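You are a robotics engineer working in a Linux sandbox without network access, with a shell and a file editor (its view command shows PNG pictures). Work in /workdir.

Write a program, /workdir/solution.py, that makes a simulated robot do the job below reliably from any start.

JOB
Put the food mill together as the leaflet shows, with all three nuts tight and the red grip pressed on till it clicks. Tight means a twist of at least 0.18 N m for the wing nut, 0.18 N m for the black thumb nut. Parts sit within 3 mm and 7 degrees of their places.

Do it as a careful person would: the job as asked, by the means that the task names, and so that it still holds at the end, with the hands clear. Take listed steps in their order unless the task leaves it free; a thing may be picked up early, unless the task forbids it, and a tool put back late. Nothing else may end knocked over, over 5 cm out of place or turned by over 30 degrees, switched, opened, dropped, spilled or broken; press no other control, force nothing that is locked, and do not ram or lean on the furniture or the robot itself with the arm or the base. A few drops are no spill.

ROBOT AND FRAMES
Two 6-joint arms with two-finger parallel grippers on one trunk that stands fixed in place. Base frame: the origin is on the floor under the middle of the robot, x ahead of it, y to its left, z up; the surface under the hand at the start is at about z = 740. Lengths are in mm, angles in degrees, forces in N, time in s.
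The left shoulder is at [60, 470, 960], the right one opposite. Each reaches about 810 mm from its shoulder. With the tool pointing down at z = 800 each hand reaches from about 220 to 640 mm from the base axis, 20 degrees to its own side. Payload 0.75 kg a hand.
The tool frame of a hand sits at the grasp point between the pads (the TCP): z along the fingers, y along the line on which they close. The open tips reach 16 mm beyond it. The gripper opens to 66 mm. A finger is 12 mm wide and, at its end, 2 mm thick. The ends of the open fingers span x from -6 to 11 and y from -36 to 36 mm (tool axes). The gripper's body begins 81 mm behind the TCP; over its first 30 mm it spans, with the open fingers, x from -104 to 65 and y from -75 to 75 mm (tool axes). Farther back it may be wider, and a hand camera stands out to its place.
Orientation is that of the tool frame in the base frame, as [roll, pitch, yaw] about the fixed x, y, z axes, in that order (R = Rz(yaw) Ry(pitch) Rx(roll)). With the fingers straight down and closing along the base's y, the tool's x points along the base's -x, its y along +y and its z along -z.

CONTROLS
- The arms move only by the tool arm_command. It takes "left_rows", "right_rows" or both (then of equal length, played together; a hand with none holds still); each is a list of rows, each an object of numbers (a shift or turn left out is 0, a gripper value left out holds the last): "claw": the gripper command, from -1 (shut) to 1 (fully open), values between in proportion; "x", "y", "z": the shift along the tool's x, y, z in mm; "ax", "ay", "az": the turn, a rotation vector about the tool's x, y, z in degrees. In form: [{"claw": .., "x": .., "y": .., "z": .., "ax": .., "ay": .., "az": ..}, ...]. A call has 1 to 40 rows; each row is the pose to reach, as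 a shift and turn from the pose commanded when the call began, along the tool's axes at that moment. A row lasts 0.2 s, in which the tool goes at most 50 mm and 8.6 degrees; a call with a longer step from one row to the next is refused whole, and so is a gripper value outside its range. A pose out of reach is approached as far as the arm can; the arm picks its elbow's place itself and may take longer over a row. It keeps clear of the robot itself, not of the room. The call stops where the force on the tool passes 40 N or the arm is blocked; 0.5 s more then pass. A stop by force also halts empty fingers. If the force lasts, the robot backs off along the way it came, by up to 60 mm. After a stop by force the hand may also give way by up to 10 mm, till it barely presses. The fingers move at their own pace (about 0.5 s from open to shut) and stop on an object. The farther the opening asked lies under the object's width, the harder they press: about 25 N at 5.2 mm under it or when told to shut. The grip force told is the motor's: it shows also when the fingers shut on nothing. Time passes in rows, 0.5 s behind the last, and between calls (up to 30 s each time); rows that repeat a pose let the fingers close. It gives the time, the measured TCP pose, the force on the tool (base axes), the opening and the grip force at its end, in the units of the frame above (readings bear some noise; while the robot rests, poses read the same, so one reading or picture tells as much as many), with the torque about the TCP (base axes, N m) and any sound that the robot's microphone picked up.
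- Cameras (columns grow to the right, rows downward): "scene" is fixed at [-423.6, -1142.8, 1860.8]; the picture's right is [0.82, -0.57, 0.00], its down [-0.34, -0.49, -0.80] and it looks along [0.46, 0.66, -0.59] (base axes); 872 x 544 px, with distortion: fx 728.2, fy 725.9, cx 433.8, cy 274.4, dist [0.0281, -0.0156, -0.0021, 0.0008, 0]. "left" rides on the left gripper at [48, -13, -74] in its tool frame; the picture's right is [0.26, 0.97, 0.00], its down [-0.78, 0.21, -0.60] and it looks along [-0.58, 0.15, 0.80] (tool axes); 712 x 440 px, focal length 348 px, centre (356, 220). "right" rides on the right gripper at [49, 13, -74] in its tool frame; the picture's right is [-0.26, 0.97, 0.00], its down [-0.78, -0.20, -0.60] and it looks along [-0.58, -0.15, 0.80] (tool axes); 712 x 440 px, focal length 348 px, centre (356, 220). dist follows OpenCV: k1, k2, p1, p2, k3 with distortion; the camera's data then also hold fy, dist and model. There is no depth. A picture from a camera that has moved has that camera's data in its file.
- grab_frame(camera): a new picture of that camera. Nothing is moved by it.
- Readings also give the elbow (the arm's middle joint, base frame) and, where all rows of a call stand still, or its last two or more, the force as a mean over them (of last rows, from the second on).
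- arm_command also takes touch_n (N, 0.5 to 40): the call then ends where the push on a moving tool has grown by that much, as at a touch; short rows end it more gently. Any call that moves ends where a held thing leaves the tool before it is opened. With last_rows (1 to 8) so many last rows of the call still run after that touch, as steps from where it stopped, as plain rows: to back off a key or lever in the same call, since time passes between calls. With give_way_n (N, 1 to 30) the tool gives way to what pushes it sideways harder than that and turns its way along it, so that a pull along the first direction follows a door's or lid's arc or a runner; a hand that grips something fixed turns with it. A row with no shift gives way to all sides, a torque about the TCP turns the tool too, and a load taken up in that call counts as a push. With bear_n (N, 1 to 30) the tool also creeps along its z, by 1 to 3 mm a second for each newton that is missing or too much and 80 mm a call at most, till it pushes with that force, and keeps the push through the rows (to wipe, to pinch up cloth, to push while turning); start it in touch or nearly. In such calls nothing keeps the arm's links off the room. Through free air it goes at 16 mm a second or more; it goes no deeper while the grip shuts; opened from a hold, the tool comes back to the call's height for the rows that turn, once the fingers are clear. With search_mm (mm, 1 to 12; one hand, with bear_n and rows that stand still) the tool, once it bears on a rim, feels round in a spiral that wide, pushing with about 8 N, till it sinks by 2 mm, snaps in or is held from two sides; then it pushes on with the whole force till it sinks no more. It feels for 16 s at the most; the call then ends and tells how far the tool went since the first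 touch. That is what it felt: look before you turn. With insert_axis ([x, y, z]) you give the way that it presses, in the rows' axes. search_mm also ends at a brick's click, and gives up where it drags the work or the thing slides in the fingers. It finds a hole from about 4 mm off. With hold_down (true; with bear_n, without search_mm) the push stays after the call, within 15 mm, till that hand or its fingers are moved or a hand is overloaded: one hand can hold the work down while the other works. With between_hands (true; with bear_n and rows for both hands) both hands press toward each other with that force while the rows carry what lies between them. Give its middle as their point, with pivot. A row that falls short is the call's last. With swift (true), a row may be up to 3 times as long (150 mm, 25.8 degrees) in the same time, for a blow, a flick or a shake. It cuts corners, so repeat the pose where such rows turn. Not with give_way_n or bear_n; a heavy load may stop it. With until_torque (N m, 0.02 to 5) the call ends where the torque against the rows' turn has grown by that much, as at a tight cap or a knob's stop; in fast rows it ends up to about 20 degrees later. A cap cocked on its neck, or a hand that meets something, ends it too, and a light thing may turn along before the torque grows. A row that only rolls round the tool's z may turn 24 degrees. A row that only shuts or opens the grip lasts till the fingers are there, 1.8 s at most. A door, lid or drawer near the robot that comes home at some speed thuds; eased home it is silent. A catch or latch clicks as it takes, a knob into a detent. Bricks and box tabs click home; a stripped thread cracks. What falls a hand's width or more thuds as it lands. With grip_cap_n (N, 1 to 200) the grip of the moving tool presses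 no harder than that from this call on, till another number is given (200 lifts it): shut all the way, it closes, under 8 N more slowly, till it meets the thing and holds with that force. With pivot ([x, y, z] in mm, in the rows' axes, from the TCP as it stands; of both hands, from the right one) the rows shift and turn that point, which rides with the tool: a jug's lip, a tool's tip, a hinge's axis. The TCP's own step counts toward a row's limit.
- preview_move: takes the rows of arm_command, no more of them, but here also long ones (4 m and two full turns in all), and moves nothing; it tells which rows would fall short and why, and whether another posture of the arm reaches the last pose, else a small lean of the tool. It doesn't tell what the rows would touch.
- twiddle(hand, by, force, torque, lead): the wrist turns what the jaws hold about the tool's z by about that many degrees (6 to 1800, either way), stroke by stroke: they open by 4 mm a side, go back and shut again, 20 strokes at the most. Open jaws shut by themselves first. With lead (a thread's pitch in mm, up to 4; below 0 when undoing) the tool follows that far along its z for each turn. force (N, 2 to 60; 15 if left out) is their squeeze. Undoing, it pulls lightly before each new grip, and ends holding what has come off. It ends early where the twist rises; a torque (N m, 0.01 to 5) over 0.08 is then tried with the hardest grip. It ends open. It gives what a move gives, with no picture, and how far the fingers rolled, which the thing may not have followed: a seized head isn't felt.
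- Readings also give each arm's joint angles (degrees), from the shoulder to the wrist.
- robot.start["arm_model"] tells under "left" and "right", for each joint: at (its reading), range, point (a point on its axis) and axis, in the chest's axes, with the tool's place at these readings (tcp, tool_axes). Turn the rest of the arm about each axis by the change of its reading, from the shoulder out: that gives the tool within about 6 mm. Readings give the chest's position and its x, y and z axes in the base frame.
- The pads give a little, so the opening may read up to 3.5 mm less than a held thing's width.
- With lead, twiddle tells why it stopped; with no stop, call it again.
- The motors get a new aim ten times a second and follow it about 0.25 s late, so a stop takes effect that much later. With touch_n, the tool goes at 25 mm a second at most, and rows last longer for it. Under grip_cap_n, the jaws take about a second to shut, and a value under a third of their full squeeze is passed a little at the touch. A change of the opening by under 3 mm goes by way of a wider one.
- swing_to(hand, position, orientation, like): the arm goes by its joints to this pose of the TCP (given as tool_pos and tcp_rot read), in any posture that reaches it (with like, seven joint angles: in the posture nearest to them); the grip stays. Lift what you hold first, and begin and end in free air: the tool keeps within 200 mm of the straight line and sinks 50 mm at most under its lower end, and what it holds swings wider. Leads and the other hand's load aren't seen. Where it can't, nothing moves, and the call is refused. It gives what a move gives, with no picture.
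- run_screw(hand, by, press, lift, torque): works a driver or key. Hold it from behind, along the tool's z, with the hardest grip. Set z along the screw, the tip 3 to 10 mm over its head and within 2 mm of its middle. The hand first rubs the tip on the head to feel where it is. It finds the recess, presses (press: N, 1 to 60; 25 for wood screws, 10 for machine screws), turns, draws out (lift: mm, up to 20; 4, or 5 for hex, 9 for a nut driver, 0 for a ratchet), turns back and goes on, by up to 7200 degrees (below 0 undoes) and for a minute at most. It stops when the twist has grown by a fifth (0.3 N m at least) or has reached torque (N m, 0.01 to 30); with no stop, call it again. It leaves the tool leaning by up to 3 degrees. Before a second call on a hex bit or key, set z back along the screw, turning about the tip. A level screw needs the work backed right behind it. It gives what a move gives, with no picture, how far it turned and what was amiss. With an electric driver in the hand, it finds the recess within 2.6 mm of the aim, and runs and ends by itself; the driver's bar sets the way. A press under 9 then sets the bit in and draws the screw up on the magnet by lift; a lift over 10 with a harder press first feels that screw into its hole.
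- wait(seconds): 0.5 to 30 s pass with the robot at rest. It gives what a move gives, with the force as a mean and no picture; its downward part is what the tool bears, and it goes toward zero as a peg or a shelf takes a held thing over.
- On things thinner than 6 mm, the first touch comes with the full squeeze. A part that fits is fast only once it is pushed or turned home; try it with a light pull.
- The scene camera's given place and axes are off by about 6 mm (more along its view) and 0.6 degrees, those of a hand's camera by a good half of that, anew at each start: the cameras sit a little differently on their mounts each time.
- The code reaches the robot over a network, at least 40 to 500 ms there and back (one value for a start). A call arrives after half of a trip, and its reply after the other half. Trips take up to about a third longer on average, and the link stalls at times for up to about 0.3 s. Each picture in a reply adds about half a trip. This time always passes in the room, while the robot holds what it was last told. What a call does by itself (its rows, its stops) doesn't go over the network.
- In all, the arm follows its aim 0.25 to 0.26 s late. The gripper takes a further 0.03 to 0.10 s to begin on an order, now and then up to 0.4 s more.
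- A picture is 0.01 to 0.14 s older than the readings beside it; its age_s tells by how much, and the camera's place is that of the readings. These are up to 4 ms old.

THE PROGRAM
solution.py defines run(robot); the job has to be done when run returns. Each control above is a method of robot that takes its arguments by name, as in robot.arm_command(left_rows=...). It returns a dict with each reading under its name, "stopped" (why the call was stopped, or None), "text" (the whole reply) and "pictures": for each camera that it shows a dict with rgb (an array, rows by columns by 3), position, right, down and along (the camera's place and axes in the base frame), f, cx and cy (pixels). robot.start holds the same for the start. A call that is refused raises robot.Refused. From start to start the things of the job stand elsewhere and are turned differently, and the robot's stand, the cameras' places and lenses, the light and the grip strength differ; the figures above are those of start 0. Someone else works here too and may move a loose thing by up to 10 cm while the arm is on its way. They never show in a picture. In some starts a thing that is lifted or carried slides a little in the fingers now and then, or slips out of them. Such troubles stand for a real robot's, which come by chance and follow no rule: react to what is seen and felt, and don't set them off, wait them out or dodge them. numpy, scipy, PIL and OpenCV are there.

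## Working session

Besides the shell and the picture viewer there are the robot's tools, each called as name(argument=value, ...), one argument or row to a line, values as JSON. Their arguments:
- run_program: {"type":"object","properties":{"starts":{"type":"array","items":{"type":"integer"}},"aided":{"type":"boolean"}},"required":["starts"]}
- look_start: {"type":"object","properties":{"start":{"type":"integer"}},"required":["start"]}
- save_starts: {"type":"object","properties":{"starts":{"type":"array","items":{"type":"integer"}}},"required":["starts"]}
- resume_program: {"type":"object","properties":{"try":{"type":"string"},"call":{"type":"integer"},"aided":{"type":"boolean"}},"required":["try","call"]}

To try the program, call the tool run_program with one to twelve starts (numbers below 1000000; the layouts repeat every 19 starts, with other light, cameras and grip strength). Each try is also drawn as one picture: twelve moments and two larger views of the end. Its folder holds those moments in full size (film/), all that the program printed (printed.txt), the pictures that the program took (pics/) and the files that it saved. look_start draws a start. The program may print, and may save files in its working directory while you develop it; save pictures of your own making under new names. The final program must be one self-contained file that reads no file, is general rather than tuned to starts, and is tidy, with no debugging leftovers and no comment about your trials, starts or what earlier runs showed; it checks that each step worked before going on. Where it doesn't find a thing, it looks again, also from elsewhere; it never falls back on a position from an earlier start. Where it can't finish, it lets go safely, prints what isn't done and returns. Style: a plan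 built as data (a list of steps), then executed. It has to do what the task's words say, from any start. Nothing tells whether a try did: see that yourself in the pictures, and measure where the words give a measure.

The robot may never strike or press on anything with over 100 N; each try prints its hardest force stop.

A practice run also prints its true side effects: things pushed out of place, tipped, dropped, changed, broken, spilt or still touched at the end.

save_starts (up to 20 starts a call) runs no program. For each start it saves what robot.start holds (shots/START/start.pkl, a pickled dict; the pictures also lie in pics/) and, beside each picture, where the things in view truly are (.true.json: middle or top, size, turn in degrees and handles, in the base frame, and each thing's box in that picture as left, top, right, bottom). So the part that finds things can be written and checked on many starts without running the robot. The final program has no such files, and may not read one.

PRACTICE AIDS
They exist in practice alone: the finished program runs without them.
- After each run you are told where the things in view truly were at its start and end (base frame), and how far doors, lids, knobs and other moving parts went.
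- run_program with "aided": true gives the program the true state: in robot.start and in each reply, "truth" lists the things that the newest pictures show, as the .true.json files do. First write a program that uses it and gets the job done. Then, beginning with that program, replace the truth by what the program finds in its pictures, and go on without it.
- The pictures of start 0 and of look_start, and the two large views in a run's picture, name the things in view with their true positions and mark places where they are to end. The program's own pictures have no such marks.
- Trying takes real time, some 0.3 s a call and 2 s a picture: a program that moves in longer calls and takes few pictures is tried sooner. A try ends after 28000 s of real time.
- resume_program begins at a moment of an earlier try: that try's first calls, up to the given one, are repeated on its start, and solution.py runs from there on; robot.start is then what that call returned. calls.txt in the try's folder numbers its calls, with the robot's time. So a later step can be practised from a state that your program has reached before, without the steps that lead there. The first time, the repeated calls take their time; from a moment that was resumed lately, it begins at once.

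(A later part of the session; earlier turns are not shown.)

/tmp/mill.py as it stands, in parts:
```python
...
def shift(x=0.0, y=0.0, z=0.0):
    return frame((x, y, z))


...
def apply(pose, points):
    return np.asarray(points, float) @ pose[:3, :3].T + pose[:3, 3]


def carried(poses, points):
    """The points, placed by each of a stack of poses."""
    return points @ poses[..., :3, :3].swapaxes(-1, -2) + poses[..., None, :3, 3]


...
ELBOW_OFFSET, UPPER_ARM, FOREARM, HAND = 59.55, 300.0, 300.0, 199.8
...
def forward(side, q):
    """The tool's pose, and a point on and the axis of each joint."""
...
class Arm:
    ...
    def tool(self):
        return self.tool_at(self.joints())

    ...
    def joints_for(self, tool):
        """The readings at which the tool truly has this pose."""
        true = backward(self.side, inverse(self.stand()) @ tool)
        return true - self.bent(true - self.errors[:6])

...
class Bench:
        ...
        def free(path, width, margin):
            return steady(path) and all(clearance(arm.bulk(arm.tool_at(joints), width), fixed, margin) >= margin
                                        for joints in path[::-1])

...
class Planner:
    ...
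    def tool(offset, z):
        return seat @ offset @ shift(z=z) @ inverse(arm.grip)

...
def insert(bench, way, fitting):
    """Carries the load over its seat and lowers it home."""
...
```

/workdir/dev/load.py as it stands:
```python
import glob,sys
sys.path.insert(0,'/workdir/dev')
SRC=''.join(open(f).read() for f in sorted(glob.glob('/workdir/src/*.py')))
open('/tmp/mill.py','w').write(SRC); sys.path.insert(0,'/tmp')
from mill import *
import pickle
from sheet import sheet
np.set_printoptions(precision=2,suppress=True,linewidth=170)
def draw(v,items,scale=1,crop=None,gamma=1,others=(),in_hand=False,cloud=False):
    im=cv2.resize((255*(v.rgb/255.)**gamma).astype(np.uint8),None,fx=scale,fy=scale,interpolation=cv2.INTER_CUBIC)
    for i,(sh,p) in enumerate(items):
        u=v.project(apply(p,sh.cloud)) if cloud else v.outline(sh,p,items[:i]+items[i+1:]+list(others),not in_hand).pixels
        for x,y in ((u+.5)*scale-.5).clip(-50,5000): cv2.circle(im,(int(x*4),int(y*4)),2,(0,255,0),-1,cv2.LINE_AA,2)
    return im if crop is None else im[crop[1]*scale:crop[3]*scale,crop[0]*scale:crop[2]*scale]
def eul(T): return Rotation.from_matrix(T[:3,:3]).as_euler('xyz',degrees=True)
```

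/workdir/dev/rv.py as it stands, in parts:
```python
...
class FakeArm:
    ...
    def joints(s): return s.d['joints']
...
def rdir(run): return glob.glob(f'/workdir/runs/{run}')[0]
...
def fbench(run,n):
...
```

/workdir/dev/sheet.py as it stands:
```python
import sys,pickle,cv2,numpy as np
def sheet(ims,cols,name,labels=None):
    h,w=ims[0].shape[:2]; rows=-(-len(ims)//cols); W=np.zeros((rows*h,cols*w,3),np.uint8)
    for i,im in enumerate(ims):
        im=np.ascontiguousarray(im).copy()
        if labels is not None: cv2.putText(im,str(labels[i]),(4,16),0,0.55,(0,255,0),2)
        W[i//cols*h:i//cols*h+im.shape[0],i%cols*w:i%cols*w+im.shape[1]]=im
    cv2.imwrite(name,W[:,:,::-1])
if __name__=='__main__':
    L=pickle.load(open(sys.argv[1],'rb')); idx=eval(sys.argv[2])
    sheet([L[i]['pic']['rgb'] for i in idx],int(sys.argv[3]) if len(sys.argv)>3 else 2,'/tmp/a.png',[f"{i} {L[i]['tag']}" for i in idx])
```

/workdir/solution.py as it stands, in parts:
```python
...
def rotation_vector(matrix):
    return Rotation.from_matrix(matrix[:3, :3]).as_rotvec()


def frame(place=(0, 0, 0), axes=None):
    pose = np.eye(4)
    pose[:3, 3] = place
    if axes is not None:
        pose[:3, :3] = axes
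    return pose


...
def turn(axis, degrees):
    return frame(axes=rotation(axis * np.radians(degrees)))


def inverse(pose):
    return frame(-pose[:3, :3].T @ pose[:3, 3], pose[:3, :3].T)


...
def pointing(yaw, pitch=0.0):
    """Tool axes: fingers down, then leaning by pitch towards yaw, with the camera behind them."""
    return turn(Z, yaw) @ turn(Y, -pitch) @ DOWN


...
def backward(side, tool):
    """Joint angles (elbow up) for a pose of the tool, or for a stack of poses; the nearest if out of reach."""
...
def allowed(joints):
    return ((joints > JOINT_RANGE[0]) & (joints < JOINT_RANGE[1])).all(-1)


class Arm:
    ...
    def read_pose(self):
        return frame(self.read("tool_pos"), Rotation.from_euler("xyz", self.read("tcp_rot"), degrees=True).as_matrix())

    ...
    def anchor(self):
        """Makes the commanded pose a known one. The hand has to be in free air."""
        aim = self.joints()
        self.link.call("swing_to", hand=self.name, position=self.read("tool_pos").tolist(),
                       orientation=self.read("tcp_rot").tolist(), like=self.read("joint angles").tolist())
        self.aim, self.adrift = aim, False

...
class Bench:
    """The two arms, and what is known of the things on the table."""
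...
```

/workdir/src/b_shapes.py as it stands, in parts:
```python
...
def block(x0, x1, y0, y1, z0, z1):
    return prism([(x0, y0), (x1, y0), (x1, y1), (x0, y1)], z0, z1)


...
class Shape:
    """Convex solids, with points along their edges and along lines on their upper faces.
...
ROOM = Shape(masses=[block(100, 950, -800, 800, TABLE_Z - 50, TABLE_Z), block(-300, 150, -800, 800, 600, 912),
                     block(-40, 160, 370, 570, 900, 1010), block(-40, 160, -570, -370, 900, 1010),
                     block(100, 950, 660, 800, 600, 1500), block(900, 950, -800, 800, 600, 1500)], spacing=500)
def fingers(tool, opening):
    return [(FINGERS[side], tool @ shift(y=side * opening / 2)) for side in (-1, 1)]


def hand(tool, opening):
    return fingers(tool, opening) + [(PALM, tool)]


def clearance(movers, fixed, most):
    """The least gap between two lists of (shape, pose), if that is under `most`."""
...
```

resume_program(
  try="028_start46",
  call=210,
  aided=true,
)

```text
start 46: the program ran to its end; ended at 811 s after 180 calls; force stops 0; side effects: none; picture: runs/029_start46/film.png
truly, at the start (base frame, mm): food mill hopper middle [476.0, 0.0, 806.0], turned -90.0 degrees; sieve disc middle [448.0, 216.0, 758.0], turned -79.0 degrees; mill paddle middle [355.0, 384.0, 792.0], turned -149.0 degrees; spacer sleeve middle [486.0, 338.0, 770.0], turned -85.0 degrees; bridge bar middle [406.0, -408.0, 749.0], turned 15.0 degrees; mill crank middle [291.0, -189.0, 759.0], turned -64.0 degrees; wing nut middle [507.0, -143.0, 748.0], turned -169.0 degrees; black thumb nut middle [650.0, -215.0, 748.0], turned 160.0 degrees; red crank grip middle [601.0, -333.0, 768.0], turned 167.0 degrees; blue drying board middle [467.0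, 265.0, 753.0], turned -82.0 degrees; blue drying board middle [456.0, -270.0, 744.0], turned -90.0 degrees
truly, at the end (base frame, mm): food mill hopper middle [428.0, 22.0, 806.0], turned -92.0 degrees; sieve disc middle [389.0, 24.0, 794.0], turned -112.0 degrees; mill paddle middle [388.0, 24.0, 838.0], turned 135.0 degrees; spacer sleeve middle [389.0, 24.0, 830.0], turned -134.0 degrees; bridge bar middle [389.0, 24.0, 856.0], turned -91.0 degrees; mill crank middle [291.0, -189.0, 759.0], turned -64.0 degrees; wing nut middle [392.0, 129.0, 868.0], turned -63.0 degrees; black thumb nut middle [650.0, -215.0, 748.0], turned 160.0 degrees; red crank grip middle [601.0, -333.0, 768.0], turned 167.0 degrees; blue drying board middle [456.0, -270.0, 744.0], turned -90.0 degrees; blue drying board middle [467.0, 265.0, 753.0], turned -82.0 degrees
set the crank on the square: the right arm stopped: out of reach
set the crank on the square: the right arm stopped: out of reach
NOT DONE: set the crank on the square
```

```bash
cd /workdir; grep -v "  low " runs/029_start46/trace.txt | sed -E 's/\] [0-9. ]*([0-9]\.[0-9]+ len[0-9]*)/] \1/' | cut -c1-170
```

```text
[ 210    0s] ==== 7 screw on the first wing nut (cpu 1)
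[ 216  377s] locate first wing nut [ 508.6 -147.7  741.4] t0 [-0.4 -0.3  1.   0.2 -0.1  0.3] 0.68 len841 | true-off [ 1.6 -4.7  1.7] tilt 0 z [740.0, 757.0]
[ 216  377s] take first wing nut right cost 0.4 hold 4.5 tilt 0->0 open 30/30 to [388.7 -85.3 866.7] t0
[ 220  384s]  settle [-0.4 -0.5 -0.4]
[ 223  387s]  grip o12.9 [-0.8  0.1 -0.2  0.2 -0.4  0.1] 0.60 len493
[ 226  392s]  grip o12.9 [ 0.1  0.  -0.1 -0.1  0.2  0. ] 0.64 len493
[ 226  392s]  track True [ 1.8 -1.2 -0.5 -0.  -0.  -0.2] 0.45 len1508
[ 229  394s]  grip o12.9 [-0.2 -0.1  0.1  0.2 -0.4 -0.2] 0.61 len493
[ 229  394s]  track True [ 0.1 -0.2  0.2 -0.1 -0.   0. ] 0.75 len2923
[ 230  397s]  settle [ 0.2 -0.4 -0. ]
[ 233  400s]  lower -> 0.6 F [ 1.6  0.9 10. ]
[ 233  400s]  let go first wing nut [389.7 -86.7 867.1] t0
[ 240  412s]  mill True [-0.8  0.1  0.2  0.1 -0.2 -0. ] 0.75 len3790
[ 240  412s]  on mill paddle [-0.1 -0.2 -0.  -0.  -0.   1.5] 0.55 len937
[ 240  412s]  inspect first wing nut [ 0.4  0.4  0.1  0.2  0.2 31.1] 0.66 len655 | true-off [ 2.4 -3.5  0.9] tilt 0 z [866.0, 883.0]
[ 242  417s]  track True [-1.  -0.3  0.   0.2  0.2 -0. ] 0.83 len1891
[ 242  417s]  on mill first wing nut [-0.2 -0.   0.  -0.   0.  -0.3] 0.67 len470
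[ 249  425s]  settle [ 0.4 -0.   1. ]
[ 252  432s]   roll 250 True z 140.7 o 12.9 T 0.09 F [-2.  -1.4  0.5]
[ 254  442s]   roll 180 True z 140.2 o 12.9 T 0.08 F [2.3 3.4 0.2]
[ 256  452s]   roll 180 True z 139.7 o 12.9 T 0.06 F [-1.8 -3.7  0.2]
[ 258  461s]   roll 180 True z 139.7 o 12.4 T 0.04 F [-0.7  0.1 -0.5]
[ 260  470s]   roll 180 True z 139.7 o 12.4 T 0.03 F [1.  0.5 0.4]
[ 262  480s]   roll 180 True z 139.6 o 12.0 T 0.07 F [2.7 3.4 1.3]
[ 264  491s]   roll 180 True z 139.4 o 12.0 T 0.11 F [-2.8 -3.2  0.1]
[ 266  499s]   roll 180 True z 139.3 o 11.9 T 0.05 F [0.3 0.1 0.8]
[ 268  508s]   roll 180 True z 139.2 o 12.0 T 0.04 F [ 0.5  1.9 -0.2]
[ 270  517s]   roll 180 True z 139.8 o 12.0 T 0.03 F [ 2.  -0.1  0.8]
[ 272  527s]   roll 180 True z 139.4 o 12.0 T 0.04 F [-2.1 -2.  -0.4]
[ 274  536s]   roll 180 False z 139.5 o 12.0 T -0.17 F [ 0.4 -0.1  1.4]
[ 275  538s]   roll 5 True z 139.5 o 12.0 T 0.17 F [-0.6 -1.  -0.5]
[ 276  539s]   roll 5 True z 139.5 o 12.1 T 0.25 F [1.4 0.6 0.3]
[ 277  540s]   roll 5 True z 139.5 o 12.1 T 0.34 F [3.9 3.2 3.1]
[ 284  550s]  mill True [ 1.5 -1.7  1.1 -0.6  0.   0. ] 0.63 len3928
[ 284  550s]  on mill paddle [ 0.2  0.1 -0.  -0.  -0.  -2.2] 0.65 len948
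[ 284  550s]  inspect first wing nut [ -0.4   0.1  -5.8   1.3  -1.1 172.6] 0.58 len650 | true-off [ 2.7 -4.1  2.8] tilt 0 z [860.0, 877.0]
[ 284  550s] ==== 8 screw on the second wing nut (cpu 11)
[ 289  560s] locate second wing nut [ 297.5 -106.8  740.8] t1 [  -0.6   -0.9    0.6    0.2    1.6 -179.8] 0.65 len839 | true-off [ 1.5 -3.8  1.2] tilt 0 z [740.0, 757.0]
[ 289  560s] take second wing nut right cost 4.1 hold 10 tilt 35->35 open 47/47 to [394.4 123.9 867.4] t0
[ 293  568s]  settle [-0.6 -0.6 -0.4]
[ 296  571s]  grip o30.7 [-1.1  0.1 -0.1 -0.   0.6  0. ] 0.61 len545
[ 299  577s]  grip o30.7 [-0.   0.   0.1 -0.  -0.3  0. ] 0.68 len547
[ 299  577s]  track True [ 0.6  0.9 -1.4  0.1 -0.1  0.4] 0.80 len939
[ 302  579s]  grip o30.7 [ 0. -0.  0. -0.  0.  0.] 0.68 len551
[ 302  579s]  track True [-2.5 -1.1  2.7  0.2  0.3  0. ] 0.58 len2315
[ 303  582s] force right [12.1, 20.1, -1.5]
[ 303  582s]  settle [0.5 0.5 1. ]
[ 305  586s]  lower -> -0.3 F [1.7 1.6 3.2]
[ 305  586s]  let go second wing nut [393.9 123.5 869. ] t0
[ 314  604s]  mill True [ 1.1  2.  -2.2 -0.1 -0.3 -0.4] 0.80 len3466
[ 314  604s]  on mill paddle [-0.2  0.7  0.  -0.  -0.   1.4] 0.63 len882
[ 314  604s]  inspect second wing nut [  0.1  -0.1   0.2  -0.5  -0.2 151.1] 0.62 len651 | true-off [ 3.3 -2.9  1.6] tilt 0 z [866.0, 883.0]
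[ 316  608s]  track True [ 1.2 -0.9 -0.9 -0.2 -0.   0.3] 0.78 len1757
[ 316  608s]  on mill second wing nut [ 0.6  0.1  0.   0.  -0.  -0.4] 0.66 len493
[ 317  610s]  settle [ 0.4  0.4 -0.2]
[ 320  616s]   roll 107 True z 138.3 o 12.7 T 0.06 F [ 4.5 -5.1  0.9]
[ 322  625s]   roll 179 True z 138.3 o 12.7 T 0.08 F [ 3.2 -3.4 -0.5]
[ 324  635s]   roll 180 True z 138.6 o 12.7 T 0.08 F [ 0.5 -0.3 -0.7]
[ 326  645s]   roll 180 True z 139.7 o 12.7 T 0.06 F [ 2.5 -2.6 -1. ]
[ 328  654s]   roll 180 True z 139.6 o 12.7 T 0.04 F [-0.4  1.5  0.3]
[ 330  664s]   roll 180 True z 139.4 o 12.7 T 0.09 F [ 5.4 -5.2  1. ]
[ 332  674s]   roll 180 True z 139.4 o 12.6 T 0.07 F [-3.2  3.  -0.1]
[ 334  684s]   roll 180 True z 139.1 o 11.8 T 0.07 F [ 3.5 -3.7 -0.2]
[ 336  694s]   roll 180 True z 139.0 o 11.9 T 0.05 F [-1.9  1.1 -0.2]
[ 338  704s]   roll 180 True z 139.9 o 11.8 T 0.05 F [-0.8  1.2 -0.5]
[ 340  714s]   roll 180 True z 139.6 o 11.8 T 0.09 F [ 4.4 -3.5  2.6]
[ 342  725s]   roll 180 True z 139.3 o 11.8 T 0.07 F [ 2.  -2.2 -0.2]
[ 344  733s]   roll 180 False z 139.8 o 11.8 T -0.16 F [-1.7  1.8 -0.1]
[ 345  734s]   roll 5 True z 139.8 o 11.8 T 0.10 F [-4.6  4.   0.1]
[ 346  735s]   roll 5 True z 139.7 o 11.8 T 0.13 F [ 0.7 -0.6 -0.4]
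[ 347  736s]   roll 5 True z 139.7 o 11.8 T 0.20 F [ 0.8 -1.7 -0.7]
[ 348  738s]   roll 5 True z 139.7 o 11.8 T 0.26 F [ 1.  -1.6  0. ]
[ 349  739s]   roll 5 True z 139.7 o 11.9 T 0.29 F [-0.2 -0.8  0. ]
[ 350  740s]   roll 5 True z 139.7 o 11.9 T 0.43 F [-1.5  0.3 -0.5]
[ 357  750s]  mill True [-0.2  2.1  0.8  0.3  0.1 -0.8] 0.82 len3460
[ 357  750s]  on mill paddle [ 0.2 -0.2 -0.  -0.  -0.   3. ] 0.67 len890
[ 357  750s]  inspect second wing nut [  0.2  -0.1  -5.6   0.5  -0.7 -62.1] 0.68 len664 | true-off [ 3.3 -3.   1.7] tilt 0 z [860.0, 877.0]
[ 357  750s] ==== 9 set the crank on the square (cpu 19)
[ 363  764s] locate crank [ 281.2 -162.8  743.8] t14 [ 0.5 -0.7  0.6  0.7 -5.1  0.1] 0.58 len1783 | true-off [ 0.5 -2.1 -0.9] tilt 14 z [740.0, 777.0]
[ 363  764s] take crank right cost 1.7 hold 7 tilt 24->14 open 36/36 to [390.8  21.9 864.9] t0
[ 368  773s] TROUBLE Trouble('the right arm stopped: out of reach')  <command:775 <play:782 <follow:808 <glide:814 <w:2247 <take:1772
[ 378  788s] locate crank [ 282.  -162.9  744. ] t14 [ 0.5  0.5  0.5 -0.1 -0.1 -0.3] 0.65 len1713 | true-off [ 1.1 -2.2 -0.7] tilt 14 z [740.0, 777.0]
[ 378  788s] take crank right cost 1.7 hold 7 tilt 24->14 open 36/36 to [390.8  21.9 864.9] t0
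[ 384  801s] TROUBLE Trouble('the right arm stopped: out of reach')  <command:775 <play:782 <follow:808 <glide:814 <w:2247 <take:1772
[ 386  804s] ==== 12 take the hands away (cpu 23)
```

```bash
cd /workdir; export OMP_NUM_THREADS=1; ls runs/029_start46 | tr '\n' ' '; ls runs/029_start46/ov | tail -12 | tr '\n' ' '; cat > /tmp/t5.py <<'E'
import sys,time; sys.path.insert(0,'/workdir/dev')
from rv import *
b,a,v=fbench('029_start46',366) if os.path.exists(rdir('029_start46')+'/ov/0366.pkl') else fbench('029_start46',367)
T=a.tool(); print(T, np.degrees(a.joints()), np.degrees(a.errors[:6]))
for z in (0,15,35):
    P=T@shift(z=z); q=a.joints_for(P); print(np.degrees(q), forward(a.side,q)[0][:3,3], clearance(hand(P,36),[(ROOM,np.eye(4))],60))
print(forward(a.side,q)[1])
E
python /tmp/t5.py; tail -25 runs/029_start46/calls.txt | head -12
```

```text
calls.txt film film.png ov pics printed.txt solution.py state12.pkl state7.pkl state8.pkl state9.pkl trace.txt 0361.jpg 0361.pkl 0363.jpg 0363.pkl 0367.jpg 0367.pkl 0375.jpg 0375.pkl 0378.jpg 0378.pkl 0383.jpg 0383.pkl [[  -0.36    0.87    0.34  262.89]
 [   0.87    0.44   -0.22 -153.43]
 [  -0.34    0.22   -0.91  794.56]
 [   0.      0.      0.      1.  ]] [ 69.62  26.74 111.39 -29.63  51.92 156.21] [-0.04 -0.03  0.51 -0.76 -0.71  0.11]
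[ 69.62  26.74 111.39 -29.63  51.92 156.21] [ 261.3 -151.3  794.7] -7.779547037549719
[ 68.75  28.58 111.79 -30.85  49.71 157.07] [ 266.55 -154.58  780.97] -2.675153546487877
[ 67.56  31.15 112.09 -32.64  46.88 158.34] [ 273.55 -158.96  762.66] 1.577984577520624
[[  60.   -470.    960.  ]
 [  60.   -470.    960.  ]
 [ 138.68 -279.44 1185.93]
 [ 138.68 -279.44 1185.93]
 [ 207.2  -113.51  945.56]
 [ 207.2  -113.51  945.56]]
366 771.7 s arm_command
367 771.7 s grab_frame
368 772.9 s arm_command
369 774.3 s arm_command
370 776.1 s arm_command
371 776.9 s swing_to
372 778.7 s arm_command
373 780.7 s arm_command
374 782.1 s arm_command
375 782.2 s grab_frame
376 786.9 s arm_command
377 787.9 s arm_command
```

View /workdir/runs/029_start46/film.png

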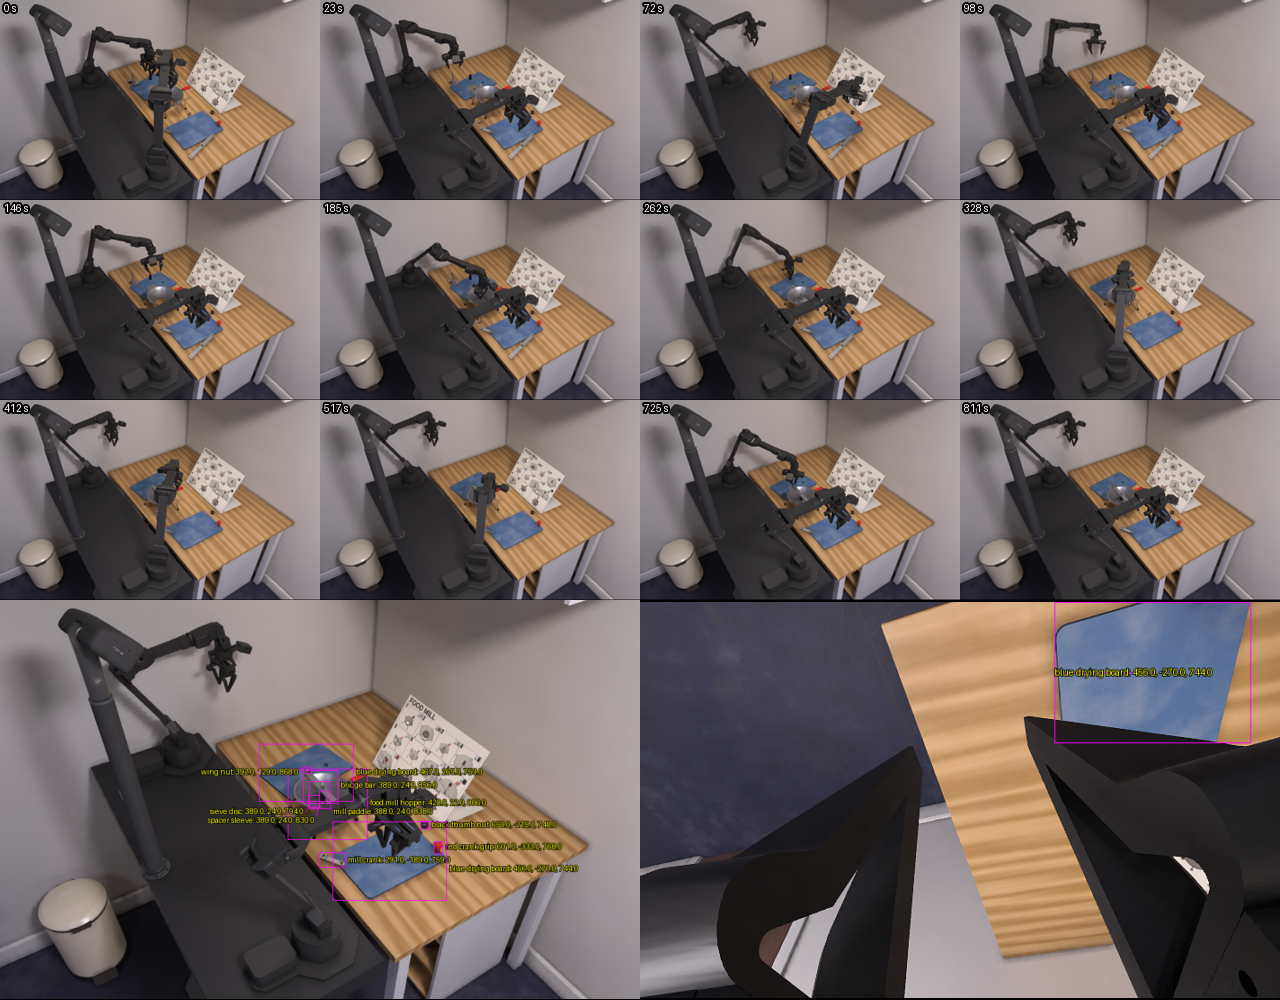

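```bash
cd /workdir; cat > dev/probe.py <<'E'

import pickle
def run(robot):
    bench = Bench(robot); arm = bench.arms[1]; arm.anchor()
    here = arm.read_pose(); out = []
    rng = np.random.default_rng(0)
    def row(T):
        s = inverse(here) @ T
        return dict(zip(("x", "y", "z", "ax", "ay", "az"), np.r_[s[:3, 3], np.degrees(rotation_vector(s))].tolist()))
    n = 0
    while n < 150:
        R = pointing(rng.uniform(-180, 180), rng.uniform(0, 45)) @ turn(Z, rng.uniform(-180, 180))
        y, z = rng.uniform(-450, 60), rng.choice([760, 760, 790, 830, 880])
        P = [frame((x, y, z)) @ R for x in np.arange(370, 370 - 38 * 5, -5)]
        if not all(allowed(backward(-1, p)) for p in P): continue
        if abs(np.diff([backward(-1, p) for p in P], axis=0)).max() > .2: continue
        rows = [row(frame((370, y, 950)) @ R)] + [row(p) for p in P]
        try: r = robot.preview_move(right_rows=rows)
        except robot.Refused as e: r = dict(text="REFUSED " + str(e))
        out.append((P, r["text"])); n += 1
        if n < 6: print(r["text"][:700])
    pickle.dump(out, open("probe.pkl", "wb"))
E
cat src/*.py dev/probe.py > solution.py
```

```text
(no output)
```

run_program(
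  starts=[0],
)

```text
start 0: the program ran to its end; ended at 41 s after 151 calls; force stops 0; side effects: none; picture: runs/030_start0/film.png
truly, at the start (base frame, mm): food mill hopper middle [420.0, 100.0, 806.0], turned -93.0 degrees; sieve disc middle [290.0, 323.0, 758.0], turned 27.0 degrees; mill paddle middle [465.0, 413.0, 800.0], turned 11.0 degrees; spacer sleeve middle [352.0, 427.0, 770.0], turned 28.0 degrees; bridge bar middle [334.0, -300.0, 751.0], turned -55.0 degrees; mill crank middle [332.0, -114.0, 761.0], turned 148.0 degrees; wing nut middle [564.0, -270.0, 749.0], turned 145.0 degrees; wing nut middle [265.0, -67.0, 757.0], turned 90.0 degrees; black thumb nut middle [452.0, -165.0, 757.0], turned 29.0 degrees; red crank grip middle [537.0, -69.0, 768.0], turned 115.0 degrees; blue drying board middle [398.0, -163.0, 744.0], turned -89.0 degrees; blue drying board middle [406.0, 370.0, 753.0], turned -90.0 degrees; mill leaflet middle [732.0, 44.0, 873.0], turned -91.0 degrees
truly, at the end (base frame, mm): food mill hopper middle [420.0, 100.0, 806.0], turned -93.0 degrees; sieve disc middle [290.0, 323.0, 758.0], turned 27.0 degrees; mill paddle middle [465.0, 413.0, 800.0], turned 11.0 degrees; spacer sleeve middle [352.0, 427.0, 770.0], turned 28.0 degrees; bridge bar middle [334.0, -300.0, 751.0], turned -55.0 degrees; mill crank middle [332.0, -114.0, 761.0], turned 148.0 degrees; wing nut middle [564.0, -270.0, 749.0], turned 145.0 degrees; wing nut middle [265.0, -67.0, 757.0], turned 90.0 degrees; black thumb nut middle [452.0, -165.0, 757.0], turned 29.0 degrees; red crank grip middle [537.0, -69.0, 768.0], turned 115.0 degrees; blue drying board middle [398.0, -163.0, 744.0], turned -89.0 degrees; blue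 drying board middle [406.0, 370.0, 753.0], turned -90.0 degrees; mill leaflet middle [732.0, 44.0, 873.0], turned -91.0 degrees
every row is in reach
right hand would fall short: row 35, 36, 37, 38, 39 (row 35: the arm would meet the robot's body; short by 3.0 mm and 0.0 degrees; no clear posture reaches the last pose from here)
right hand would fall short: row 28, 29, 30, 31, 32, 33, 34, 35, 36, 37, 38, 39 (row 28: the arm would meet the robot's body; short by 5.0 mm and 0.0 degrees; no clear posture reaches the last pose from here)
right hand would fall short: row 25, 26, 27, 28, 29, 30, 31, 32, 33, 34, 35, 36, 37, 38, 39 (row 25: the arm would meet the robot's body; short by 7.0 mm and 0.0 degrees; no clear posture reaches the last pose from here)
right hand would fall short: row 1, 2, 30, 31, 32, 33, 34, 35, 36, 37, 38, 39 (row 1: the arm would meet the other arm; short by 49.0 mm and 21.0 degrees; no clear posture reaches the last pose from here)
```

```bash
cd /workdir; export OMP_NUM_THREADS=1; cat > /tmp/t6.py <<'E'
import sys,re; sys.path.insert(0,'/workdir/dev')
from load import *
np.set_printoptions(precision=2)
D=pickle.load(open('/workdir/runs/030_start0/probe.pkl','rb')); B=[];free=[]
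STAND=Shape(masses=[block(-300,150,-800,800,600,912)],spacing=500)
for P,t in D:
    if 'every row' in t: free.append(P[-1]); continue
    if 'REFUSED' in t: continue
    rows=[int(x) for x in re.match(r'.*short: row ([0-9, ]*)',t).group(1).replace(',',' ').split()]
    if rows[-1]!=39 or 'other arm' in t and len(rows)>25: continue
    k=39
    while k-1 in rows: k-=1
    if k<4: continue
    T=P[k-2]; B.append(T)
pickle.dump((B,free),open('/tmp/B.pkl','wb'))
C=np.array([clearance(hand(T,66),[(ROOM,np.eye(4))][:0]+[(STAND,np.eye(4))],200) for T in B]); print(len(B),len(free),np.percentile(C,[0,10,50,90,100]))
print([round(clearance(hand(T,66),[(STAND,np.eye(4))],200)) for T in free])
for T,c in sorted(zip(B,C),key=lambda e:e[1])[::4]: print(round(c),T[:3,3].round(),'-x in tool',-T[0,:3],'wrist',apply(T,-HAND*Z).round())
E
python /tmp/t6.py
```

```text
107 23 [-53.79 -22.86   0.28  16.27  24.8 ]
[-4, -37, 13, -10, 7, -2, -1, -2, -14, -7, -25, -17, -1, 15, 20, -17, -24, -17, -18, 6, -1, -1, -23]
-54 [ 205. -231.  760.] -x in tool [-0.99  0.1   0.03] wrist [ 211. -238.  960.]
-38 [ 195. -253.  830.] -x in tool [-0.85 -0.53  0.04] wrist [ 202. -337. 1011.]
-29 [205. -64. 760.] -x in tool [-0.87 -0.39  0.29] wrist [ 263. -143.  934.]
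-22 [230.  59. 830.] -x in tool [-0.14  0.95 -0.28] wrist [ 174.  -16. 1007.]
-20 [195. -42. 790.] -x in tool [0.98 0.16 0.14] wrist [224. -44. 988.]
-17 [ 230. -390.  830.] -x in tool [-0.83 -0.55  0.11] wrist [ 252. -479. 1008.]
-16 [ 195. -193.  790.] -x in tool [0.94 0.26 0.22] wrist [ 239. -229.  982.]
-13 [ 210. -407.  830.] -x in tool [-0.53 -0.84  0.13] wrist [ 235. -493. 1009.]
-11 [ 260. -189.  760.] -x in tool [ 0.72  0.61 -0.32] wrist [195. -71. 907.]
-9 [ 260. -150.  760.] -x in tool [ 0.83 -0.34 -0.43] wrist [173. -80. 926.]
-5 [215. -33. 830.] -x in tool [0.23 0.97 0.01] wrist [ 217.  -28. 1030.]
-2 [ 200. -354.  790.] -x in tool [0.83 0.45 0.33] wrist [ 265. -418.  968.]
-1 [ 215. -164.  830.] -x in tool [-0.06  0.99  0.15] wrist [ 245. -111. 1020.]
0 [ 195. -420.  880.] -x in tool [ 0.84 -0.54  0.04] wrist [ 204. -456. 1076.]
1 [240. -75. 760.] -x in tool [ 0.91 -0.39 -0.13] wrist [214.  12. 938.]
3 [ 290. -226.  760.] -x in tool [-0.96  0.24 -0.16] wrist [ 258. -172.  950.]
6 [ 245. -236.  760.] -x in tool [ 0.85  0.5  -0.14] wrist [ 217. -210.  956.]
7 [ 190. -249.  760.] -x in tool [ 0.86 -0.08  0.5 ] wrist [ 290. -207.  928.]
9 [ 240. -174.  760.] -x in tool [ 0.67 -0.74 -0.02] wrist [ 236. -201.  958.]
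10 [255. -67. 760.] -x in tool [ 0.16 -0.98 -0.1 ] wrist [ 234. -118.  952.]
10 [ 250. -183.  760.] -x in tool [ 0.94  0.32 -0.13] wrist [ 223. -197.  957.]
12 [225.  -1. 760.] -x in tool [ 0.37 -0.9   0.25] wrist [274.  -3. 954.]
13 [ 210. -360.  830.] -x in tool [-0.47  0.81  0.34] wrist [ 279. -326. 1015.]
15 [ 210. -254.  830.] -x in tool [ 0.61 -0.72  0.33] wrist [ 276. -188. 1007.]
16 [ 210. -274.  760.] -x in tool [-0.45  0.79  0.42] wrist [ 293. -371.  914.]
21 [ 215. -327.  790.] -x in tool [-0.26 -0.87  0.42] wrist [ 298. -345.  971.]
23 [ 210. -129.  760.] -x in tool [-0.28 -0.83  0.48] wrist [ 305. -129.  936.]
```

```bash
cd /workdir; export OMP_NUM_THREADS=1; cat > /tmp/t7.py <<'E'
import sys,re; sys.path.insert(0,'/workdir/dev')
from load import *
np.set_printoptions(precision=1)
B,free=pickle.load(open('/tmp/B.pkl','rb')); B=np.array([shift(x=2.5)@T for T in B]); free=np.array(free)
def sd(p,x0,z0):
    d=np.stack([p[...,0]-x0,p[...,2]-z0],-1); return np.linalg.norm(d.clip(0),axis=-1)+d.max(-1).clip(None,0)
def caps(T,a,b,r,x0,z0): return sd(carried(T,np.linspace(a,b,15)),x0,z0).min(1)-r
def model(p,T,parts=False):
    x0,z0=150,p[0]
    c=[caps(T,(0,0,p[1]),(0,0,-70),p[2],x0,z0),caps(T,(p[3],-p[4],p[5]),(p[3],p[4],p[5]),p[6],x0,z0),caps(T,(0,0,p[7]),(0,0,-200),p[8],x0,z0)]
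    return np.array(c) if parts else np.min(c,0)
rng=np.random.default_rng(0); best=None
for k in range(60):
    p0=np.array([912,0,35,0,50,-90,30,-100,55])+rng.normal(size=9)*(15,15,10,15,20,25,10,20,10)
    r=least_squares(lambda p:np.r_[model(p,B),model(p,free).clip(None,0)],p0,loss='soft_l1',f_scale=2)
    if best is None or r.cost<best.cost: best=r
print(best.x,best.cost,np.percentile(best.fun[:len(B)],[0,5,25,50,75,95,100]),np.bincount(model(best.x,B,True).argmin(0)))
for T,f,w in zip(B,best.fun,model(best.x,B,True).argmin(0)):
    if abs(f)>5: print(round(f),w,T[:3,3],-T[0,:3]*10)
E
python /tmp/t7.py
```

```text
[ 837.4   17.5   38.7   -2.1   36.2  -49.5   56.6 -201.3  139.4] 1528.230222141728 [-54.6 -23.2  -3.7   0.    4.6  18.5  36.1] [16 68 23]
9 0 [207.5 -12.7 790. ] [ 7.3 -4.1  5.5]
9 1 [ 242.5 -173.9  760. ] [ 6.7 -7.4 -0.2]
-14 1 [232.5  58.6 830. ] [-1.4  9.5 -2.8]
15 0 [212.5 -98.9 830. ] [-4.   7.6  5.1]
-11 1 [ 207.5 -250.3  790. ] [ 9.7 -1.4 -2. ]
-8 1 [ 227.5 -407.2  760. ] [-1.   9.9  1.4]
14 0 [ 197.5 -420.1  880. ] [ 8.4 -5.4  0.4]
-11 0 [ 187.5 -274.4  760. ] [8.2 0.7 5.6]
36 1 [ 252.5 -409.9  790. ] [-9.8  2.2  0. ]
-6 1 [202.5  31.3 830. ] [ 9.5 -3.  -1.2]
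15 1 [ 212.5 -359.6  830. ] [-4.7  8.1  3.4]
-6 1 [197.5 -41.5 790. ] [9.8 1.6 1.4]
-25 2 [ 282.5 -115.9  790. ] [ 5.7 -5.7 -5.9]
6 1 [ 242.5 -449.8  790. ] [ 6.6  7.5 -0.9]
7 2 [277.5 -91.1 760. ] [-7.8 -6.2 -0.2]
-47 2 [ 262.5 -149.9  760. ] [ 8.3 -3.4 -4.3]
27 1 [ 222.5 -406.1  880. ] [-4.5 -8.2 -3.4]
-55 2 [ 262.5 -188.8  760. ] [ 7.2  6.1 -3.2]
6 1 [232.5 -47.5 760. ] [6.3 7.7 1.3]
-5 1 [232.5 -86.4 790. ] [2.3 9.7 0.7]
14 1 [ 227.5 -412.4  830. ] [ 7.7  6.3 -1. ]
6 1 [ 222.5 -285.3  760. ] [ 9.1 -4.1  0.7]
-8 1 [227.5 -53.5 830. ] [ 6.9  6.8 -2.5]
9 1 [ 212.5 -136.8  830. ] [-2.6 -9.   3.6]
-31 2 [ 252.5 -261.9  760. ] [ 9.6  2.6 -1.5]
28 1 [ 232.5 -390.   830. ] [-8.3 -5.5  1.1]
-8 1 [ 222.5 -157.1  830. ] [ 2.8  9.5 -1.4]
34 2 [ 262.5 -372.3  790. ] [-9.9 -0.7  1. ]
-16 2 [282.5 -52.2 760. ] [ 1.   9.3 -3.6]
-6 0 [ 187.5 -293.7  830. ] [-9.6  0.7  2.8]
-5 1 [192.5   6.7 830. ] [ 9.3  3.1 -2. ]
25 0 [ 202.5 -391.2  880. ] [ 8.4  4.7 -2.8]
13 0 [ 197.5 -411.5  880. ] [-2.9  9.1  2.9]
9 1 [ 242.5 -263.3  760. ] [-5.9 -8.   0.7]
15 0 [ 212.5 -156.   830. ] [ 3.3 -8.1  4.9]
18 0 [ 212.5 -253.6  830. ] [ 6.1 -7.2  3.3]
6 2 [ 262.5 -186.4  760. ] [-7.  -7.1  0.5]
-52 2 [262.5 -77.3 760. ] [ 7.6 -4.6 -4.6]
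-18 2 [242.5 -74.5 760. ] [ 9.1 -3.9 -1.3]
18 2 [ 297.5 -263.9  760. ] [-9.4  2.8 -2.1]
18 0 [ 202.5 -441.9  880. ] [3.4 9.3 1.5]
19 2 [ 292.5 -226.5  760. ] [-9.6  2.4 -1.6]
8 2 [ 262.5 -205.5  760. ] [ 2.9 -9.5 -1.4]
6 1 [ 242.5 -354.5  760. ] [-2.  -9.7  1.2]
-7 1 [ 192.5 -326.   790. ] [9.7 1.7 1.9]
-5 1 [ 197.5 -192.5  790. ] [9.4 2.6 2.2]
-29 2 [ 267.5 -217.2  760. ] [ 8.4  3.8 -3.9]
```

```bash
cd /workdir; export OMP_NUM_THREADS=1; cat > /tmp/t7.py <<'E'
import sys,re; sys.path.insert(0,'/workdir/dev')
from load import *
np.set_printoptions(precision=1)
B,free=pickle.load(open('/tmp/B.pkl','rb')); B=np.array([shift(x=2.5)@T for T in B]); free=np.array(free)
keep=lambda A:A[A[:,1,3]>-280]
B,free=keep(B),keep(free); print(len(B))
def sd(p,x0,z0):
    d=np.stack([p[...,0]-x0,p[...,2]-z0],-1); return np.linalg.norm(d.clip(0),axis=-1)+d.max(-1).clip(None,0)
F=np.vstack([apply(p,s.cloud) for s,p in fingers(np.eye(4),66)])
def box(x0,x1,y,z0,z1): return np.array(list(product(np.linspace(x0,x1,5),np.linspace(-y,y,7),np.linspace(z0,z1,7))))
def model(p,T,parts=False):
    x0,z0,m=p[:3]
    c=[sd(carried(T,P),x0,z0).min(1)-m for P in (F,box(p[3],p[4],p[5],p[6],p[7]),box(p[8],p[9],p[10],-230,p[6]),box(27,p[11],25,-114,-58))]
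    return np.array(c) if parts else np.min(c,0)
rng=np.random.default_rng(0); R=[]
for k in range(40):
    p0=np.array([150,870,20,-30,30,75,-110,-77,-32,32,44,60])+rng.normal(size=12)*(15,40,8,10,10,10,10,10,10,10,10,10)
    R.append(least_squares(lambda p:np.r_[model(p,B),model(p,free).clip(None,0)],p0,loss='soft_l1',f_scale=2,max_nfev=40))
R.sort(key=lambda r:r.cost)
for best in R[:4]: print(best.x,round(best.cost),np.percentile(best.fun[:len(B)],[0,5,25,50,75,95,100]),np.bincount(model(best.x,B,True).argmin(0)))
best=R[0]
for T,f,w in zip(B,best.fun,model(best.x,B,True).argmin(0)):
    if abs(f)>8: print(round(f),w,T[:3,3],-T[0,:3]*10)
E
python /tmp/t7.py
```

```text
70
[212.3 872.1 -37.3 -79.5  14.2  77.5 -87.7 -93.5 -28.1  53.3  34.3  22.9] 152 [-11.5  -4.9  -1.2  -0.    1.1   4.6   9.4] [48 13  8  1]
[203.8 859.  -28.1 -83.   22.8  77.3 -84.3 -84.7 -33.3  52.2  35.3   6.9] 154 [-9.2 -4.9 -1.4  0.1  1.6  4.   9.2] [47 16  6  1]
[200.1 856.7 -24.7 -79.8  21.6  78.1 -86.5 -85.2 -13.8  54.2  31.2  36.1] 164 [-10.3  -5.1  -1.4  -0.    1.3   4.3   9.8] [47 16  6  1]
[ 183.3  839.9   -7.9  -16.1   13.5   74.9 -100.6  -81.2 -107.7   33.    23.7   48.1] 171 [-11.2  -5.2  -1.    0.    1.1   3.3  12.4] [45  8  6 11]
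-11 2 [262.5 -77.3 760. ] [ 7.6 -4.6 -4.6]
9 1 [ 292.5 -226.5  760. ] [-9.6  2.4 -1.6]
```

```bash
cd /workdir; export OMP_NUM_THREADS=1; cat > /tmp/t7.py <<'E'
import sys,re; sys.path.insert(0,'/workdir/dev')
from load import *
np.set_printoptions(precision=1)
B,free=pickle.load(open('/tmp/B.pkl','rb')); B=np.array([shift(x=2.5)@T for T in B]); free=np.array(free)
for x0,z0,bx,by,bz in [(178,838,160,100,1010),(178,838,178,100,915),(180,842,178,115,915),(180,842,178,135,915),(182,845,182,115,920)]:
    R=Shape(masses=[block(-300,x0,-800,800,600,z0),block(-40,bx,-470-by,-470+by,800,bz),block(-10,130,-540,-400,900,1010)],spacing=500)
    C=np.array([clearance(hand(T,66),[(R,np.eye(4))],60) for T in B]); mid=B[:,1,3]>-280
    print(np.percentile(C[mid],[0,25,50,75,95,100]),np.percentile(C[~mid],[0,25,50,75,95,100]))
for T,c in zip(B,C):
    if c>2: print(round(c),T[:3,3],-T[0,:3]*10, apply(T,-HAND*Z))
E
python /tmp/t7.py
```

```text
[-27.4 -11.5  -4.9  -2.9  -0.6   1.3] [-57.8 -20.5  -9.6  -2.3  -0.1   0.7]
[-27.4 -10.7  -4.9  -2.9  -0.6   1.3] [-37.6 -26.5 -17.8  -8.6  -1.7   0.7]
[-29.8 -14.1  -7.   -5.5  -2.7  -0.7] [-37.6 -27.6 -18.4  -9.8  -5.1  -1.3]
[-32.  -14.1  -7.1  -5.5  -2.7  -0.7] [-40.  -27.6 -18.9 -10.2  -5.6  -3.7]
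[-31.8 -17.   -9.3  -7.7  -4.7  -2.7] [-42.3 -31.3 -22.4 -12.8  -7.2  -3.3]
```

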